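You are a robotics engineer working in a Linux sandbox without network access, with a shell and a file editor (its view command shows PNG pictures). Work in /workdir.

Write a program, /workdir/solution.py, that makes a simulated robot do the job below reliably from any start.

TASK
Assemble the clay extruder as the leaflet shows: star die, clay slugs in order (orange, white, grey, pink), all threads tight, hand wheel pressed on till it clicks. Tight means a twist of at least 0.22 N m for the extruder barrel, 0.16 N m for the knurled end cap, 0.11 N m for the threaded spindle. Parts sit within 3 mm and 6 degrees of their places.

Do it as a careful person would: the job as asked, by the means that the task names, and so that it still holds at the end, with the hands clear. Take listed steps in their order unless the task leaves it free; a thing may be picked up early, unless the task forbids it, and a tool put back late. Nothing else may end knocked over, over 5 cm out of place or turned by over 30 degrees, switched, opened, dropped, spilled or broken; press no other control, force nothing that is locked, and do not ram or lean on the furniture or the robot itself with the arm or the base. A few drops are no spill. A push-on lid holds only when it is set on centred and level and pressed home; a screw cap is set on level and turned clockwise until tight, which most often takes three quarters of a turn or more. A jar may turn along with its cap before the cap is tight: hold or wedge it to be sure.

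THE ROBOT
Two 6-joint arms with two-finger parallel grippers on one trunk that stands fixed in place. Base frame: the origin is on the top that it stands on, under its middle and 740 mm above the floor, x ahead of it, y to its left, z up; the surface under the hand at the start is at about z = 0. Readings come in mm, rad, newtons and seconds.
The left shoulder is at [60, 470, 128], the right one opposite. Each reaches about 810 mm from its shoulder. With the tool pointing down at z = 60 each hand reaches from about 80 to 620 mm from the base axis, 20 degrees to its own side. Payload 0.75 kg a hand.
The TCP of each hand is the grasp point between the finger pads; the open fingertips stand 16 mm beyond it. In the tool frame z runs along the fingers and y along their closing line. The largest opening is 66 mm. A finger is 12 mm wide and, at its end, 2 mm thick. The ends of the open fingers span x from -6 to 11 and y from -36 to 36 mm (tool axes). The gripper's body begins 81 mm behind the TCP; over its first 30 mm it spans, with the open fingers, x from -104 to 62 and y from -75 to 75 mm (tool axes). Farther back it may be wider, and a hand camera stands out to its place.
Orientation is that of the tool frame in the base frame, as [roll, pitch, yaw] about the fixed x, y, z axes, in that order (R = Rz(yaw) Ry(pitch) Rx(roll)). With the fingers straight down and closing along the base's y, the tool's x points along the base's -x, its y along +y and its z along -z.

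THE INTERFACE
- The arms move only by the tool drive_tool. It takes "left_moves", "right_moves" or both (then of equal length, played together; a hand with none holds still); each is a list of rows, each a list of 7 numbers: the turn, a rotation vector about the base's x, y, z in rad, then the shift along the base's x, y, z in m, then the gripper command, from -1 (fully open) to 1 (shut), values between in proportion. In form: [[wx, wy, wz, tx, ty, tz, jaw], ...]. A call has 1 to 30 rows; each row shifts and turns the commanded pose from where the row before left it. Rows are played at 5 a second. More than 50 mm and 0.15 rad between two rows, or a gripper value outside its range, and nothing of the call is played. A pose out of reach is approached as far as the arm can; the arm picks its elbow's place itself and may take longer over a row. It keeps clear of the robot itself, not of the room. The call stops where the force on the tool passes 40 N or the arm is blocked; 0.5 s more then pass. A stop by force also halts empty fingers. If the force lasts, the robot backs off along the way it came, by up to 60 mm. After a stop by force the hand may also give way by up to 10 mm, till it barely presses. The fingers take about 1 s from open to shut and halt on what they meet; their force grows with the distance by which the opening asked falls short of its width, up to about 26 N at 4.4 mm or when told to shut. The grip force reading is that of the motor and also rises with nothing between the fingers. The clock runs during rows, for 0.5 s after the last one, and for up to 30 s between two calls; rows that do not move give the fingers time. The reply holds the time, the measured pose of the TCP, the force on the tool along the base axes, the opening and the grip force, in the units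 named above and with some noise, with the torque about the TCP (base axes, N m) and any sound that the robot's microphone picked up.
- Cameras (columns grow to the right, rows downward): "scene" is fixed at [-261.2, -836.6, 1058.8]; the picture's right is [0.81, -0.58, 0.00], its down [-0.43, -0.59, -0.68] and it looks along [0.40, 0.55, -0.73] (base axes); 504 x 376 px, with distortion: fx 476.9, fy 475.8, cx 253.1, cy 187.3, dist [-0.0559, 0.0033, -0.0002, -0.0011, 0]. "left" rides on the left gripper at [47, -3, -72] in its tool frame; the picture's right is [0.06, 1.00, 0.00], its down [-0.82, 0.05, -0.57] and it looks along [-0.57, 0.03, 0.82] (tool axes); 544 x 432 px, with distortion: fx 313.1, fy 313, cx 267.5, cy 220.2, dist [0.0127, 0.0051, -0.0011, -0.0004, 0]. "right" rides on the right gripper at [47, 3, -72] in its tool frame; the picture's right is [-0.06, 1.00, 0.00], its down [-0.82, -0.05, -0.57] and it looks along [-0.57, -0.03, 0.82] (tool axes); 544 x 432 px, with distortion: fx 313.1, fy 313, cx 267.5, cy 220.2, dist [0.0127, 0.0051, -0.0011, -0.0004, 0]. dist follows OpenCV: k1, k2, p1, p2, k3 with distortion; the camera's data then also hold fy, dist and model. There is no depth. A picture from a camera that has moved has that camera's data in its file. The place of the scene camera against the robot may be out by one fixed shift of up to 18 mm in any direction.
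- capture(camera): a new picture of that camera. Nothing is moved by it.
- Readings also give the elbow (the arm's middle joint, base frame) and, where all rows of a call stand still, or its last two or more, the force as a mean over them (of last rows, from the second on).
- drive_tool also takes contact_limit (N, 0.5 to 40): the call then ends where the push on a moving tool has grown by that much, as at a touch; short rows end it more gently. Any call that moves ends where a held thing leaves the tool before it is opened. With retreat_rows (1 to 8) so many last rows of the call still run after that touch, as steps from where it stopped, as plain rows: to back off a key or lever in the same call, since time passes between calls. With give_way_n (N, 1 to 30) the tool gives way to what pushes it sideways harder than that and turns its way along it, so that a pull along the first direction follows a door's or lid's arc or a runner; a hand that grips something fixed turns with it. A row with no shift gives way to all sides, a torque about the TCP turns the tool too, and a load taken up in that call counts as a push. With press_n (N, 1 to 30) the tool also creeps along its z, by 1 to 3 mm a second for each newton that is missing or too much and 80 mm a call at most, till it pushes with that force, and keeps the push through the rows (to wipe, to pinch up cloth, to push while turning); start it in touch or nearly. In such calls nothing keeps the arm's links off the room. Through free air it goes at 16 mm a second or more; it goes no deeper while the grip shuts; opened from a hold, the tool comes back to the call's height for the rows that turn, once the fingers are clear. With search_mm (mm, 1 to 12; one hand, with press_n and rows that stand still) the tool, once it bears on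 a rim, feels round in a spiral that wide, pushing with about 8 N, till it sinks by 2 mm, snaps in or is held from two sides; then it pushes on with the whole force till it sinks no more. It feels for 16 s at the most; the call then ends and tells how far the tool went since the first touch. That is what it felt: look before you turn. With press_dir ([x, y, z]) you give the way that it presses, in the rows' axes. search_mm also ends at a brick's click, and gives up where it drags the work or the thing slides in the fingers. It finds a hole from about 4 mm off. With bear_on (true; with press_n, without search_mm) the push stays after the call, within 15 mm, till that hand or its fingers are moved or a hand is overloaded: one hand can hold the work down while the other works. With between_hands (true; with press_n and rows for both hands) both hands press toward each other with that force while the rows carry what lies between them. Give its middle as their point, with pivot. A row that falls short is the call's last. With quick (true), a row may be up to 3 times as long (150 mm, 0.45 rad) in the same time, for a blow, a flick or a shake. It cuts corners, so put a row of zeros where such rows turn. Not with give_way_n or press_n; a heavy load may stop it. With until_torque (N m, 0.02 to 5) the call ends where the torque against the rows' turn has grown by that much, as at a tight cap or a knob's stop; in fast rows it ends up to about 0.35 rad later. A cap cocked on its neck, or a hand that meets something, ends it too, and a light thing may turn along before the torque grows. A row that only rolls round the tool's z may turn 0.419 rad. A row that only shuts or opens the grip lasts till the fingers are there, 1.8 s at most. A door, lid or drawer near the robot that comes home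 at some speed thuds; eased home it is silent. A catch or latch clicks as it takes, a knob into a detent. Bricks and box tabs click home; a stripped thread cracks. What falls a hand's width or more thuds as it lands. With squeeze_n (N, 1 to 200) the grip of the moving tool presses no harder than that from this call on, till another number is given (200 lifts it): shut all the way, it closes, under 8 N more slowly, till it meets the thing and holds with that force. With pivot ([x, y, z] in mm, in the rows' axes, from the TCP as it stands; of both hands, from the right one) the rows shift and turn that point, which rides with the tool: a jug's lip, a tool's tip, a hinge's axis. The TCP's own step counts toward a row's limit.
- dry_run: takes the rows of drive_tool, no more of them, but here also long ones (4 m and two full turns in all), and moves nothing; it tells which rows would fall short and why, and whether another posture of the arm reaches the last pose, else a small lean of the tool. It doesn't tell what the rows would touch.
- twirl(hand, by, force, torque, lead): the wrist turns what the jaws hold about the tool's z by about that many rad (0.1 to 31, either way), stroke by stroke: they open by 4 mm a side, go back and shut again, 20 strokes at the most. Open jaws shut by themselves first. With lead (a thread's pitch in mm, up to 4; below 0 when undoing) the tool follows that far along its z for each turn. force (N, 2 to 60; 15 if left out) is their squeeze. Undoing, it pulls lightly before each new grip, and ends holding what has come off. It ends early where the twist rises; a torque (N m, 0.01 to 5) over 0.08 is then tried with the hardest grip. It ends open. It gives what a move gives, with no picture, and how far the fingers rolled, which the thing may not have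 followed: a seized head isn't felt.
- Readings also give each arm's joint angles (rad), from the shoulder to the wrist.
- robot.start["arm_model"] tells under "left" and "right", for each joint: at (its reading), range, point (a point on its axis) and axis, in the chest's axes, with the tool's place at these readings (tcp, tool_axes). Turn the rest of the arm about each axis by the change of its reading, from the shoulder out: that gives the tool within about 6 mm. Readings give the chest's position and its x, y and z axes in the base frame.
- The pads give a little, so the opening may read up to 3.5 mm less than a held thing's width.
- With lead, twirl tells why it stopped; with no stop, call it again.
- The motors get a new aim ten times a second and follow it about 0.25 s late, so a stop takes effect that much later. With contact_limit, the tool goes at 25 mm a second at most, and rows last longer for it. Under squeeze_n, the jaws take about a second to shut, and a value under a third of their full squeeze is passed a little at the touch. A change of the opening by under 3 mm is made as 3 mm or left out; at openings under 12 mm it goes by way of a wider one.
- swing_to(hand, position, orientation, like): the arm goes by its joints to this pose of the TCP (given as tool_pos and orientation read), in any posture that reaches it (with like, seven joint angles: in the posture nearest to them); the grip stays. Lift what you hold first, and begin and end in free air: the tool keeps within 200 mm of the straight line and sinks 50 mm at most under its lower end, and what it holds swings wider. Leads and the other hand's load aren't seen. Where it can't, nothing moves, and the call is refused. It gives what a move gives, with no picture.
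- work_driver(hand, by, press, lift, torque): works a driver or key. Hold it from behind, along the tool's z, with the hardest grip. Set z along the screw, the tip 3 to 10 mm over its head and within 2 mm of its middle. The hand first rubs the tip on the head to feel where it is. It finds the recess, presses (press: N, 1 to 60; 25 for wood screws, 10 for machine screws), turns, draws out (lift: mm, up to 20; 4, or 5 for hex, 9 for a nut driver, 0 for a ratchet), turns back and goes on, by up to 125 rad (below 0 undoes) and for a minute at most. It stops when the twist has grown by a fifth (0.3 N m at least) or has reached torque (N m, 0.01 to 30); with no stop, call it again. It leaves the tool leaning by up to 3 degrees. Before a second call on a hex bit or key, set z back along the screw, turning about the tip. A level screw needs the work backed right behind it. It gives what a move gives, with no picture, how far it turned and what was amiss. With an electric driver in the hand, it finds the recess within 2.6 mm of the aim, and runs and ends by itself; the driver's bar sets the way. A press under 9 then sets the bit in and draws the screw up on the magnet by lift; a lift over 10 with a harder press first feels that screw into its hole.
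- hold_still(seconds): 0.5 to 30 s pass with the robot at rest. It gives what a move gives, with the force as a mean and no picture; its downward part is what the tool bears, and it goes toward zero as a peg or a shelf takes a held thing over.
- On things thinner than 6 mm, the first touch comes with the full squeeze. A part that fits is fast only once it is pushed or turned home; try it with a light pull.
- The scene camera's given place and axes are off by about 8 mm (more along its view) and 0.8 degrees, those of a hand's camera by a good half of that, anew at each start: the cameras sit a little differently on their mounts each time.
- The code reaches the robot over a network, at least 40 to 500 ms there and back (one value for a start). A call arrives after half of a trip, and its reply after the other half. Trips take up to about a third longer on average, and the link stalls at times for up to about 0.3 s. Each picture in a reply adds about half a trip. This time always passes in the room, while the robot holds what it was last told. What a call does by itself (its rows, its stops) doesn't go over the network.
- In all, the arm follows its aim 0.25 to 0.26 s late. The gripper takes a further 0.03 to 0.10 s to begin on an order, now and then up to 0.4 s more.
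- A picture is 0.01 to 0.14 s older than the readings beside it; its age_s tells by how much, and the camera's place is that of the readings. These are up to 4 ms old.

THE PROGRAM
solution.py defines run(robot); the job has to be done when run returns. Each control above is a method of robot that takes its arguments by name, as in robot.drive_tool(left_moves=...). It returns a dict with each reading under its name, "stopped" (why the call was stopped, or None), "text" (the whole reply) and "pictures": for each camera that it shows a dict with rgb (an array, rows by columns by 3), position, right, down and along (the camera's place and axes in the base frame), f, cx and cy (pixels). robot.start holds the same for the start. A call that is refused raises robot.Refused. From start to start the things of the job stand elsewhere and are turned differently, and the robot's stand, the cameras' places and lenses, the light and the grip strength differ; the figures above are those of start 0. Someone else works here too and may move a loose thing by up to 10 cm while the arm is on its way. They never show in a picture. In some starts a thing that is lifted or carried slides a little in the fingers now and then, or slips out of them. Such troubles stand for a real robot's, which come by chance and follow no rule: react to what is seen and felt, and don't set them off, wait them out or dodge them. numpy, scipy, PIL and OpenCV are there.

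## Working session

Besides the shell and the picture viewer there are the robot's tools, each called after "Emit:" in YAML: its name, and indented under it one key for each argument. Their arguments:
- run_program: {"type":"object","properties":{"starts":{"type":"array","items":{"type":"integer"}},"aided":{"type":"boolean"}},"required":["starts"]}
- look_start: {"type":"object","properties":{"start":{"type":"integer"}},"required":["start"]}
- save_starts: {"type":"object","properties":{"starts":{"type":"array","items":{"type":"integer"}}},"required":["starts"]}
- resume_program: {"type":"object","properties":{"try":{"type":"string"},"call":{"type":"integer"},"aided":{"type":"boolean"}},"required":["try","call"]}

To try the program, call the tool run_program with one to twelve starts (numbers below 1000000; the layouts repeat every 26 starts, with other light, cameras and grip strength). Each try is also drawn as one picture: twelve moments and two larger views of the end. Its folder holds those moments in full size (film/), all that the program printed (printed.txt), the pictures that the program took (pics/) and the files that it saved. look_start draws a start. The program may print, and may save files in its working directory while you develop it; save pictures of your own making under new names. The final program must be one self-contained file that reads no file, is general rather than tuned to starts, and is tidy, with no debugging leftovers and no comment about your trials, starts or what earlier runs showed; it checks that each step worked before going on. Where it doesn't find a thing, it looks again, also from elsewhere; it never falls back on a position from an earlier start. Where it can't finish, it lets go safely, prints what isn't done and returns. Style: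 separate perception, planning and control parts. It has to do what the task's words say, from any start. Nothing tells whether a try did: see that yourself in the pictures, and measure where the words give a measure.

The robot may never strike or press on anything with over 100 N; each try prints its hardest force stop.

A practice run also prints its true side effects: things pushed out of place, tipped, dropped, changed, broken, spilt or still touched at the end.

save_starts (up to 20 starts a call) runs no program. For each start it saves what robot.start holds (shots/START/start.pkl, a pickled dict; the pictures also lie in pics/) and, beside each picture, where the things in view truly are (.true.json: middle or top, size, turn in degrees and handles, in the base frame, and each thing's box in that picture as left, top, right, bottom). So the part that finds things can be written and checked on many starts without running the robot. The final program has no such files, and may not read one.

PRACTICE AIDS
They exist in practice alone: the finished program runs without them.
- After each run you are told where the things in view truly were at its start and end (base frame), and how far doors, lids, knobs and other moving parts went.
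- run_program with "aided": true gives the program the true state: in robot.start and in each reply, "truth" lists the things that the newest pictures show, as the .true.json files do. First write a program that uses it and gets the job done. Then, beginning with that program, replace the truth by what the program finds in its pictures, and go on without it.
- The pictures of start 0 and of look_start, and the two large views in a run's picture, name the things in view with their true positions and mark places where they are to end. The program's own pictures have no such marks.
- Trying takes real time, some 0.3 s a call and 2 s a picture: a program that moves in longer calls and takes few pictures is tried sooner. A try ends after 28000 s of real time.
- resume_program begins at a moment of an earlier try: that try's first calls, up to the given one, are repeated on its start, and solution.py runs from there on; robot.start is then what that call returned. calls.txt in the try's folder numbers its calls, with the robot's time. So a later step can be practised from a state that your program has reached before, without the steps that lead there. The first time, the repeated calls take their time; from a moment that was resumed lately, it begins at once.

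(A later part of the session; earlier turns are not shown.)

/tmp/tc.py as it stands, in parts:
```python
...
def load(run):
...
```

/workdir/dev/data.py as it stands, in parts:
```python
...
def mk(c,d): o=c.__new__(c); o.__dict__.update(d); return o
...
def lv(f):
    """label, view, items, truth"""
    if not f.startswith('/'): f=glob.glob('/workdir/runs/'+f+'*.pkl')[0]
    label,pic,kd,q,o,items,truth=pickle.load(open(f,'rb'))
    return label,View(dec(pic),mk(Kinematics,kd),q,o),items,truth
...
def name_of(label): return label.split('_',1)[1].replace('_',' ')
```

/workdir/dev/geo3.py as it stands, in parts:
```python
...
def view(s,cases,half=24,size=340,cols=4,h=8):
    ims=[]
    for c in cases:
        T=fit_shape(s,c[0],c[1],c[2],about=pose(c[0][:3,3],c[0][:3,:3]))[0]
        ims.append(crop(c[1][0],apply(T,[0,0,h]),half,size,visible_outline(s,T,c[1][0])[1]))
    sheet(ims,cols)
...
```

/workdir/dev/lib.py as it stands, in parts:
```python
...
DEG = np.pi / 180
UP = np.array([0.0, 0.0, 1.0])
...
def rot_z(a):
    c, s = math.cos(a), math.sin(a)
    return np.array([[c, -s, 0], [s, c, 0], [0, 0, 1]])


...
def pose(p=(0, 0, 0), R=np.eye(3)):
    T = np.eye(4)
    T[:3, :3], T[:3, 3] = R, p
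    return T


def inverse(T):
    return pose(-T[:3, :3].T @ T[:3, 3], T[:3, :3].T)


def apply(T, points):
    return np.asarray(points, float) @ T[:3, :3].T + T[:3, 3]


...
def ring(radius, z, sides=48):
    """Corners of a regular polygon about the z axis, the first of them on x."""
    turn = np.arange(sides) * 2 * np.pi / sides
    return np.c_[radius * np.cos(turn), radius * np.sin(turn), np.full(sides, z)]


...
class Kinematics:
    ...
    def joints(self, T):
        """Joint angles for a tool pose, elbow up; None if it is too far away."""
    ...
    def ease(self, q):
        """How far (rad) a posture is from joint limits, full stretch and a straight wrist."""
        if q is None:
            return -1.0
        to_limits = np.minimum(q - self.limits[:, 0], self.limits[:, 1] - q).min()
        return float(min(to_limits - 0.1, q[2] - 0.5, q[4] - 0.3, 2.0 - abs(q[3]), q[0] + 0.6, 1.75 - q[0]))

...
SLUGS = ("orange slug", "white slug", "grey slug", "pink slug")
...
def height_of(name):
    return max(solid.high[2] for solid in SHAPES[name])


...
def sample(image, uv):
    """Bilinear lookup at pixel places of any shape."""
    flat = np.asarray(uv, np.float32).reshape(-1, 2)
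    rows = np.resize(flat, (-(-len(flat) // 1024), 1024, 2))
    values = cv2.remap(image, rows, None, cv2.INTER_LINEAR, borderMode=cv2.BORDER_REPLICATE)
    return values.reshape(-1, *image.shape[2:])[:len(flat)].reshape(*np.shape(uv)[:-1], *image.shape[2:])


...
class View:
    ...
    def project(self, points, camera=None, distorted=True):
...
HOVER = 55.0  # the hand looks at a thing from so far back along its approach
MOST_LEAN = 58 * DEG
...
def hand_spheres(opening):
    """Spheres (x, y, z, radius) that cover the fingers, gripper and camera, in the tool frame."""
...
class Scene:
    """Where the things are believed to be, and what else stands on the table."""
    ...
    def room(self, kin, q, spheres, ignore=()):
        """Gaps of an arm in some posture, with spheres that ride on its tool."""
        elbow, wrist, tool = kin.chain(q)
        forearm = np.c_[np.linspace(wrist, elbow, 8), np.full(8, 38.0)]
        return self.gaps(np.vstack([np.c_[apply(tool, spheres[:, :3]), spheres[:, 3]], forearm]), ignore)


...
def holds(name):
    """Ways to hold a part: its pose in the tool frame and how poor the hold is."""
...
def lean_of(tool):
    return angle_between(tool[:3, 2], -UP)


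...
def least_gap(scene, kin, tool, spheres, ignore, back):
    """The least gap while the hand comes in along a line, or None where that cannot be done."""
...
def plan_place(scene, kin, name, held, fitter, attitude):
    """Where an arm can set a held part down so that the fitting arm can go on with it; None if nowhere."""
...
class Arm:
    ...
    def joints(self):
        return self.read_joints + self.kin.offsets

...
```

View /workdir/out/a.png

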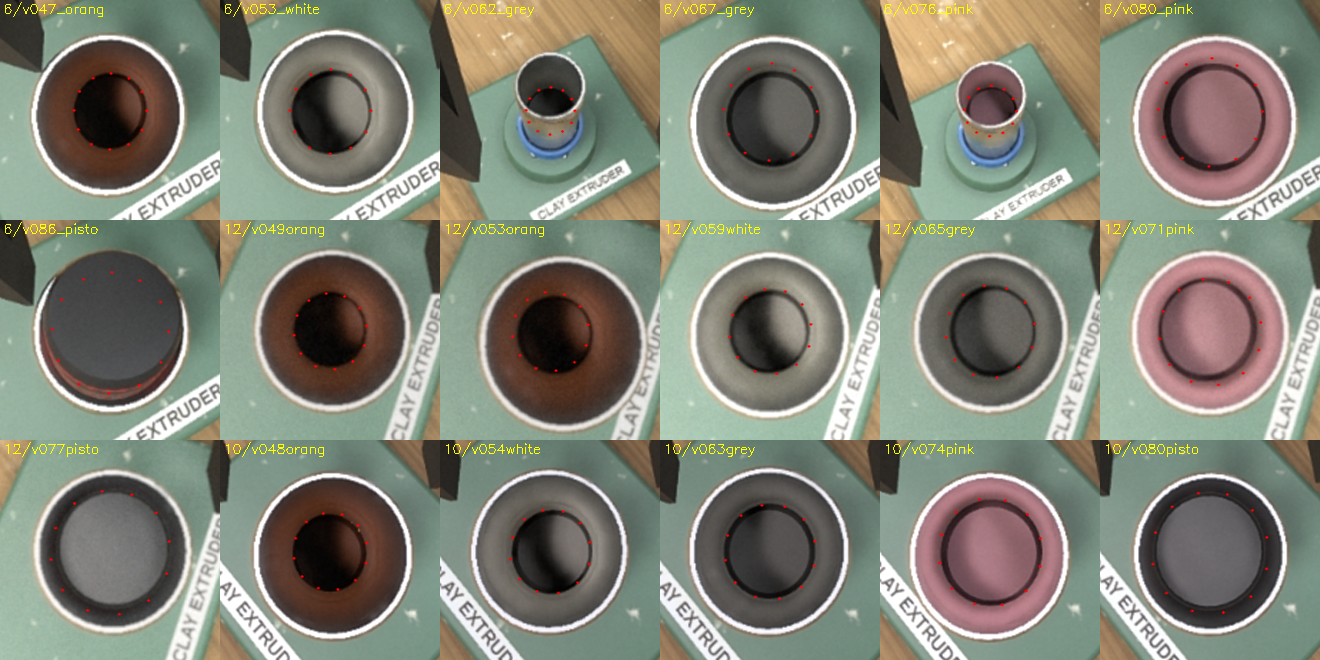

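```bash
cd /workdir/runs/039_start6; grep -n -B3 -A6 "TRUTH MOVED grey" log.txt | cut -c1-200; python3 - <<'E'
import re
t=open('raw.txt').read().split('\n# ')
for b in t:
    if b.split()[0] in('401','402','403','404','405'):
        print('\n'.join(l[:400] for l in b.splitlines() if not l.startswith('left') and not l.startswith('chest') and not l.startswith('truth')))
E
```

```text
226-    settle right 2 [-1.59  1.23  0.59] [ 0.24 -0.04 -0.06  0.04  0.01  0.01] [-1  1  1 -1 -1  1]
227-    settle right 3 [-0.43  0.43  0.61] [ 0.11 -0.1   0.03 -0.07 -0.08  0.3 ] [-1  1  1 -1 -1  1]
228-  lowered tool [ 291.4 -102.4  174.7] tilt 2.0 yaw -120.0 F [-1.2, -1.4, 3.7] M [-0.01, 0.07, 0.01] op 26.6
229:  TRUTH MOVED grey slug [285.0, -101.0, 161.0] 6 -> [287.0, -103.0, 103.0] 0 calls 401 402
230-  peek grey slug T[287, -103, 103] y139 t0 [95, 111]
231-  in tube grey slug [ -0.5   2.  -11. ] 0.09
232-TROUBLE put the grey slug in the grey slug is not seen in the barrel 
233-FOUND shift [ 2.55 -0.12 -0.  ] stand q0.93 ; block q1.08 ; cap q1.00 ; pink slug q0.84 ; wheel q1.25 ; square die q0.94 ; piston q1.16 ; grey slug q0.34 !![ 122. -255.  -80.] at [ 412. -358.   23
234-TROUBLE put the grey slug in no hand can take the grey slug where it lies 
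235-FOUND shift [4.34 0.71 0.  ] stand q0.93 ; block q1.14 ; cap q0.97 ; pink slug q0.79 ; wheel q1.23 ; square die q0.96 ; piston q1.10 ; grey slug MISSING; spindle q0.58 
401 drive_tool {} [('right_moves', 2)]
time_s: 840.0
right_tool_pos: [292.0, -110.8, 176.1]
right_orientation: [3.121, 0.001, -2.183]
right_force: [0.7, -0.9, 5.8]
right_mean force: [0.04, -1.04, 6.48]
right_moment: [-0.03, 0.11, 0.05]
right_gripper_width: 42.5
right_grasp_force: 0.1
right_joint angles: [0.988, 0.239, 0.0, 1.431, 0.021, 1.47, 0.026]
right_elbow: [131.0, -362.1, 405.0]
right joints allow a turn about the tool's z of: [2.967, -2.967]
402 drive_tool {} [('right_moves', 4)]
time_s: 841.6
right_tool_pos: [287.8, -110.1, 194.4]
right_orientation: [3.119, -0.012, -2.173]
right_force: [1.3, 0.3, -2.7]
right_moment: [0.02, 0.0, 0.03]
right_gripper_width: 42.8
right_grasp_force: 0.0
right_joint angles: [0.997, 0.237, 0.0, 1.372, 0.023, 1.545, 0.026]
right_elbow: [130.2, -362.0, 406.1]
right joints allow a turn about the tool's z of: [2.967, -2.967]
403 drive_tool {} [('right_moves', 10)]
time_s: 843.3
right_tool_pos: [270.4, -142.5, 272.5]
right_orientation: [3.117, -0.354, -2.176]
right_force: [-2.0, -3.8, -2.6]
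right_moment: [0.02, 0.03, 0.04]
right_gripper_width: 42.8
right_grasp_force: 0.1
right_joint angles: [0.984, 0.387, 0.0, 0.925, 0.037, 2.183, 0.038]
right_elbow: [153.1, -330.1, 382.9]
right hand out of reach, approached as far as the arm can: row 4 (row 4: joint 5 at its end (1 is at the shoulder); short by 3.0 mm and 0.017 rad)
right joints allow a turn about the tool's z of: [2.967, -2.967]
404 capture {'camera': 'right'} []
taken
405 drive_tool {} [('right_moves', 2)]
time_s: 845.1
right_tool_pos: [270.8, -143.1, 274.0]
right_orientation: [3.115, -0.361, -2.183]
right_force: [-2.6, -3.9, -1.0]
right_mean force: [-2.12, -3.27, -2.18]
right_moment: [0.03, -0.01, 0.02]
right_gripper_width: 58.7
right_grasp_force: 0.0
right_joint angles: [0.981, 0.393, 0.0, 0.915, 0.042, 2.196, 0.045]
right_elbow: [154.1, -329.0, 382.2]
right joints allow a turn about the tool's z of: [2.967, -2.967]
```

```bash
cd /workdir/runs; grep -c "out of reach" 039*/raw.txt; sed -n '/DONE screw the cap/,$p' 039_start10/log.txt | grep -v -E "settle|fits" | cut -c1-210 | head -30;  sed -n '/DONE screw the cap/,$p' 039_start12/log.txt | grep -v -E "settle|fits" | cut -c1-210 | head -20; ls 039_start12/*aim_spindle*  039_start10/*spindle*
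```

```text
039_start1/raw.txt:0
039_start10/raw.txt:0
039_start11/raw.txt:0
039_start12/raw.txt:0
039_start2/raw.txt:0
039_start3/raw.txt:0
039_start4/raw.txt:0
039_start5/raw.txt:0
039_start6/raw.txt:3
039_start7/raw.txt:0
039_start8/raw.txt:0
039_start9/raw.txt:0
DONE screw the cap tight
TROUBLE screw the spindle tight no hand can take the spindle where it lies 
FOUND shift [-1.19  1.79  0.  ] stand q0.59 ; block q0.98 ; wheel q1.22 ; square die q0.93 ; spindle q0.44 !![ 4.  2. -0.] at [ 536. -274.   16.]
relay spindle tool [ 523.4 -301.9   29.8] tilt 14.4 yaw -119.1 held [-86.   0.  10.] tilt 90.0 yaw 0.0 52
hover spindle right [ 537.2 -299.9   76.4] tilt 15.0 yaw -118.9 seen [ 561.8 -227.9    1.7] tilt 80.1 yaw 7.7 moved [-0.48 -0.19 -6.18] q 0.61 T[533, -278, 16] y57 t77 [-9, 42]
  gripped 27.0 24.3 held [-85.9  -0.4  12.6] tilt 89.8 yaw -134.7 T[531, -277, 16] y92 t77 [-11, 44]
  #600 drive_tool {} STOPPED stopped in row 6 (right hand): the held thing left the tool; the commanded pose is now the measured one
TROUBLE screw the spindle tight the spindle slipped out of the right hand 
  TRUTH MOVED leaflet [644.0, 0.0, 133.0] 0 -> [645.0, 4.0, 133.0] 0 calls 584 611
FOUND shift [-2.1   1.99  0.  ] stand q0.59 ; block q1.00 ; wheel q1.24 ; square die q0.89 ; spindle q0.52 !![ 3. -0.  2.] at [ 523. -275.   20.]
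TROUBLE screw the spindle tight no hand can take the spindle where it lies 
FOUND shift [0.59 2.82 0.  ] stand q0.59 ; block q1.10 ; wheel q1.22 !![-3. -3. -0.] at [451. 294.  19.]; square die q0.95 !![-3. -3. -0.] at [288. 323.  14.]; spindle q0.46 
TROUBLE screw the spindle tight no hand can take the spindle where it lies 
END {'holder': ([297.0, -122.0, 55.0], 0), 'star die': ([297.0, -122.0, 58.0], 0), 'orange slug': ([297.0, -123.0, 71.0], 0), 'white slug': ([297.0, -123.0, 87.0], 0), 'grey slug': ([298.0, -121.0, 103.0], 0), 
DONE screw the cap tight
relay spindle tool [ 360.2 -334.7   24.2] tilt 38.8 yaw -54.7 held [65.9  0.  67.9] tilt 45.0 yaw 180.0 40
hover spindle right [ 341.2 -306.5   72.9] tilt 38.9 yaw -55.5 seen [ 415.2 -411.5   11.6] tilt 83.7 yaw 125.4 moved [ 0.75 -0.11 -1.04] q 0.38 T[389, -364, 20] y-42 t84 [0, 40]
  gripped 26.7 26.3 held [65.7 -0.2 67.4] tilt 45.0 yaw -179.9 T[387, -366, 20] y-115 t84 [-3, 42]
  in hand [64.2 -2.6 68.3] tilt 44.1 yaw -179.7 [-0.7   0.03 -0.72] 0.51 opening 26.7 at [ 414.  -413.1   50.9] tilt 82.8 yaw 131.1 T[385, -367, 61] y-114 t84 [39, 83]
set down spindle standing [ 437.3 -273.6   13.1] tilt 0.0 yaw 135.6 [ 438.6 -274.3  106.9] tilt 44.1 yaw -46.0
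  in hand [65.6 -3.  66.4] tilt 44.6 yaw -179.4 [-0.7   0.04 -0.71] 0.67 opening 26.7 at [ 406.2 -305.1   83.5] tilt 1.0 yaw 135.0 T[409, -302, 138] y-56 t1 [83, 192]
  aim block [ 437.3 -273.6    8.1] tilt 0.0 yaw -0.3 moved [0. 0. 0.] 0.00 T[441, -271, 32] y-90 t0 [9, 54]
TROUBLE screw the spindle tight the block is not where it was 
  in hand [66.1 -3.1 65.9] tilt 44.7 yaw -179.2 [-0.7   0.04 -0.71] 0.67 opening 26.7 at [ 406.7 -305.5   83.6] tilt 1.2 yaw 134.8 T[409, -302, 138] y-56 t1 [83, 192]
set down spindle standing [ 437.3 -273.6   13.1] tilt 0.0 yaw 135.3 [ 437.1 -272.9  106.5] tilt 44.7 yaw -46.2
  in hand [66.5 -3.1 65.4] tilt 44.9 yaw -179.0 [-0.7   0.04 -0.71] 0.71 opening 26.7 at [ 404.5 -303.    83.3] tilt 0.2 yaw 135.0 T[407, -300, 137] y-56 t0 [83, 191]
  aim block [ 437.3 -273.6    8.1] tilt 0.0 yaw -0.3 moved [0. 0. 0.] 0.00 T[441, -271, 32] y-90 t0 [9, 54]
TROUBLE screw the spindle tight the block is not where it was 
  in hand [66.5 -3.2 65.4] tilt 44.9 yaw -178.9 [-0.7   0.04 -0.71] 0.71 opening 26.7 at [ 404.5 -303.    83.3] tilt 0.2 yaw 134.9 T[407, -300, 137] y-56 t0 [83, 191]
set down spindle standing [ 437.3 -273.6   13.1] tilt 0.0 yaw 135.1 [ 436.8 -272.6  106.4] tilt 44.9 yaw -46.3
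  in hand [66.4 -3.2 65.4] tilt 44.9 yaw -178.7 [-0.7   0.04 -0.71] 0.72 opening 26.7 at [ 404.4 -303.8   83.1] tilt 0.0 yaw 134.8 T[407, -301, 137] y-56 t0 [83, 191]
  aim block [ 437.3 -273.6    8.1] tilt 0.0 yaw -0.3 moved [0. 0. 0.] 0.00 T[441, -271, 32] y-90 t0 [9, 54]
TROUBLE screw the spindle tight the block is not where it was 
  in hand [66.4 -3.2 65.5] tilt 44.9 yaw -178.5 [-0.7   0.04 -0.71] 0.72 opening 26.7 at [ 404.3 -303.8   83.1] tilt 0.0 yaw 134.7 T[407, -301, 137] y-56 t0 [83, 191]
039_start10/v095_hover_spindle.pkl
039_start12/v097_aim_spindle.pkl
039_start12/v100_aim_spindle.pkl
039_start12/v103_aim_spindle.pkl
039_start12/v106_aim_spindle.pkl
039_start12/v109_aim_spindle.pkl
```

```bash
cd /workdir/dev; cat tp.py | head -50; cat >> data.py <<'E'
def lck(path):
    n,d,truth=pickle.load(open('/workdir/runs/'+path+'.ck','rb'))
    sc=Scene(); sc.__dict__.update(d['scene']); kins={s:mk(Kinematics,a['kin']) for s,a in d['arms'].items()}
    return sc,kins,truth
E
cat > u1.py <<'E'
from data import *
from collections import Counter
sc,kins,truth=lck('039_start10/s11')
k=kins['right']; name='spindle'
print({n:T[:3,3].round() for n,T in sc.poses.items() if n not in sc.assembled}, sc.poses[name][:3,2], len(sc.clutter))
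print(sc.clutter[:len(sc.clutter)//3].round()[::4].T)
for held,poor in holds(name):
    if poor>0.1: continue
    c=Counter(); best=-99
    for spin in range(0,360,6):
        tool=sc.poses[name]@pose(R=rot_z(spin*DEG))@inverse(held)
        if lean_of(tool)>MOST_LEAN: continue
        q=k.joints(tool)
        if k.ease(q)<=0: c['reach']+=1; continue
        r=sc.room(k,q,hand_spheres(40),[name])
        if r[1]<1.5: c['table']+=1
        elif r[0]<3: c['things']+=1
        elif least_gap(sc,k,tool,hand_spheres(40),[name],-HOVER*tool[:3,2]) is None: c['way in']+=1
        else: c['ok']+=1; best=plan_place(sc,k,name,held,k,'lying') is not None, plan_place(sc,k,name,held,k,'standing') is not None
    print(held[:3,3].round(),dict(c),best)
E
python3 u1.py
```

```text
# offline plan test on saved scenes
import sys,glob; sys.path.insert(0,'/workdir/dev')
from data import *
def simulate(sc,kins,verbose=True):
    fit=kins['right']; K=list(kins.values()); o=[]
    def relay(n):
        g=plan_relay(sc,K,fit,n); del sc.poses[n]
        for att in ('standing','lying','as held'):
            p=plan_place(sc,g.kin,n,g.held,fit,att)
            if p is not None: break
        sc.poses[n]=p; o.append('%s:%s%d%s'%(n.split()[0],'RL'[g.kin.mirror<0],np.degrees(angle_between(g.held[:3,2],-UP))+.5,att[0]))
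    try:
        for i in range(16):
            st=sc.poses['stand'][:3,3]
            if can_build(sc,fit,st): break
            goal,way=plan_slide(sc,fit); sc.reserved=np.c_[np.linspace(st,goal,8)[:,:2],np.full(8,95)]
            if way: relay(way[0])
            else:
                k,t,w=plan_push(sc,K,goal); sc.move('stand',shifted(sc.poses['stand'],w)); o.append('PUSH %s %d R%d'%('RL'[k.mirror<0],np.linalg.norm(w),fit.bearing(goal)[1]))
        sc.reserved=np.array([[*sc.poses['stand'][:2,3],95]]); o.append('|')
        for n in PARTS:
            for i in range(5):
                g=ready_grasp(sc,fit,n)
                if g: break
                relay(n)
            else: o.append('LOOP '+n)
            del sc.poses[n]; base=PARTS[n].base; held=hold_from_above(n)
            p=plan_release(sc,fit,n,held,[pose(sc.top(base),rot_z(s)) for s in SPINS],[base])
            if p is None: o.append('NOPLACE '+n)
            else: plan_side_look(sc,fit,p@inverse(held),np.vstack([hand_spheres(PARTS[n].width),load_spheres(n,held)]))
            sc.mount(n)
    except Trouble as t: o.append('TROUBLE %s'%t)
    return ' '.join(o)
if __name__=='__main__':
  for f in sorted(glob.glob('/workdir/runs/*/scene.pkl')):
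    run=f.split('/')[-2]; start=pickle.load(open(f.replace('scene','survey'),'rb'))[0]
    old=pickle.load(open(f,'rb')); sc=Scene(); sc.poses=old.poses; sc.clutter=old.clutter
    miss=[n for n in TINTS if n not in sc.poses]
    if miss: print(run,'missing',miss); continue
    t0=time.time(); print(run,simulate(sc,{s:Kinematics(s,start) for s in SIDES}),'%.0fs'%(time.time()-t0),flush=True)
  k=Kinematics('right',start)
  for sw in (0,10,-10): print([round(k.ease(k.joints(k.around_shoulder((a+sw)*DEG,r,h,(t-2*sw)*DEG,l*DEG))),2) for a,r,h,t,l in SURVEY])
{'board': array([368.,   3.,   0.]), 'leaflet': array([548.,   1.,   0.]), 'stand': array([ 296., -121.,   10.]), 'block': array([ 440., -269.,    8.]), 'wheel': array([451., 295.,   9.]), 'square die': array([288., 324.,  10.]), 'spindle': array([ 562., -225.,   14.])} [-0.46 -0.89 -0.02] 117
[[ 630.  640.  650.  660.  660.  670.  680.  680.  690.  690.]
 [ 490.  490.  480.  460.  500.  480.  460.  500. -410.  490.]
 [  15.   15.   15.   15.   15.   15.   15.   15.   15.   15.]]
[ 2.  0. 96.] {} -99
[22.  0. 92.] {} -99
[-16.   0.  92.] {} -99
[36.  0. 88.] {} -99
[-30.   0.  88.] {} -99
[50.  0. 80.] {} -99
[-44.   0.  80.] {} -99
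[66.  0. 68.] {'table': 11, 'reach': 2} -99
[-60.   0.  68.] {'table': 11, 'reach': 2} -99
[76.  0. 56.] {'table': 12, 'reach': 5} -99
[-70.   0.  56.] {'table': 12, 'reach': 5} -99
[84.  0. 43.] {'table': 12, 'reach': 5} -99
[-78.   0.  43.] {'table': 12, 'reach': 5} -99
[90.  0. 24.] {'table': 18, 'reach': 1} -99
[-84.   0.  24.] {'reach': 1, 'table': 18} -99
[92.  0.  5.] {'table': 15, 'reach': 4} -99
[-86.   0.   5.] {'reach': 2, 'table': 17} -99
[ 76.   0. -46.] {'table': 6, 'reach': 11} -99
[-70.   0. -46.] {'reach': 7, 'table': 10} -99
[ 66.   0. -58.] {'reach': 10, 'table': 5} -99
[-60.   0. -58.] {'reach': 9, 'table': 6} -99
[ 54.   0. -68.] {'reach': 9} -99
[-48.   0. -68.] {'reach': 9} -99
```

```bash
cd /workdir/dev; cat > u2.py <<'E'
from data import *
order=['star die',*SLUGS,'piston']
def hit(T,name,view,rad,wi,wo):
    logs=np.log(view.smooth.max(2)+10)
    offsets=np.array(list(itertools.product(*[np.arange(-3,3.1,0.5)]*2,np.arange(-30,24.1))))
    faces=apply(T,height_of(name)*UP)+offsets[:,None]
    inner,gap,outer=(sample(logs,view.project(faces+ring(r,0,24))) for r in rad)
    cl=(wi*np.clip(inner-gap,-0.5,0.5)+wo*np.clip(outer-gap,-0.5,0.5)).mean(1)
    return offsets[cl.argmax(),2],cl.max()
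D=[]
for f in sorted(glob.glob('/workdir/runs/03[789]*/v*peek*.pkl')):
    label,v,items,truth=lv(f); n=name_of(label); T=items[0][1]
    if n in SLUGS and np.linalg.norm((v.eye-T[:3,3])[:2])<12: D.append((f,n,v,T))
D.sort(key=lambda d:SLUGS.index(d[1]))
for f,n,v,T in D:
    print(f[14:26],n[:5],' | '.join('%3d %.2f'%hit(T,n,v,*p) for p in [((11.3,13.1,15.1),1,.3),((11.3,13.3,14.8),.3,1),((11.3,13.3,14.8),0,1),((11.8,13.3,14.6),.5,1),((12,13.5,14.7),0,1)]))
E
python3 u2.py
```

```text
039_start10/ orang  -9 0.33 | -10 0.55 |   0 0.50 | -10 0.56 |  -3 0.49
039_start12/ orang -13 0.22 |  -8 0.47 |   0 0.47 |  -8 0.46 |  -2 0.46
039_start12/ orang -10 0.23 |  -9 0.49 |   0 0.48 |  -8 0.48 |  -2 0.47
039_start6/v orang -10 0.32 |  -8 0.54 |  -1 0.50 |  -7 0.54 |  -4 0.50
039_start10/ white  -4 0.54 |  -4 0.61 |   2 0.50 |  -4 0.67 |  -3 0.50
039_start12/ white  -7 0.46 |  -6 0.58 |  -5 0.49 |  -5 0.59 |  -6 0.47
039_start6/v white  -5 0.43 |  -4 0.57 |  -3 0.50 |  -4 0.61 |  -4 0.49
039_start10/ grey    0 0.65 |  -2 0.65 |   0 0.50 |  -1 0.75 |  -2 0.50
039_start12/ grey   -5 0.62 |  -6 0.63 |  -2 0.49 |  -6 0.70 |  -7 0.47
039_start6/v grey   -2 0.64 |  -4 0.65 |  -3 0.50 |  -4 0.74 |  -5 0.50
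039_start10/ pink   -2 0.65 |  -2 0.65 |  -2 0.50 |  -2 0.74 |  -3 0.50
039_start12/ pink   -2 0.62 |  -3 0.63 |  -3 0.49 |  -4 0.71 |  -5 0.47
039_start6/v pink   -1 0.65 |  -4 0.65 |  -1 0.50 |  -3 0.75 |  -4 0.50
```

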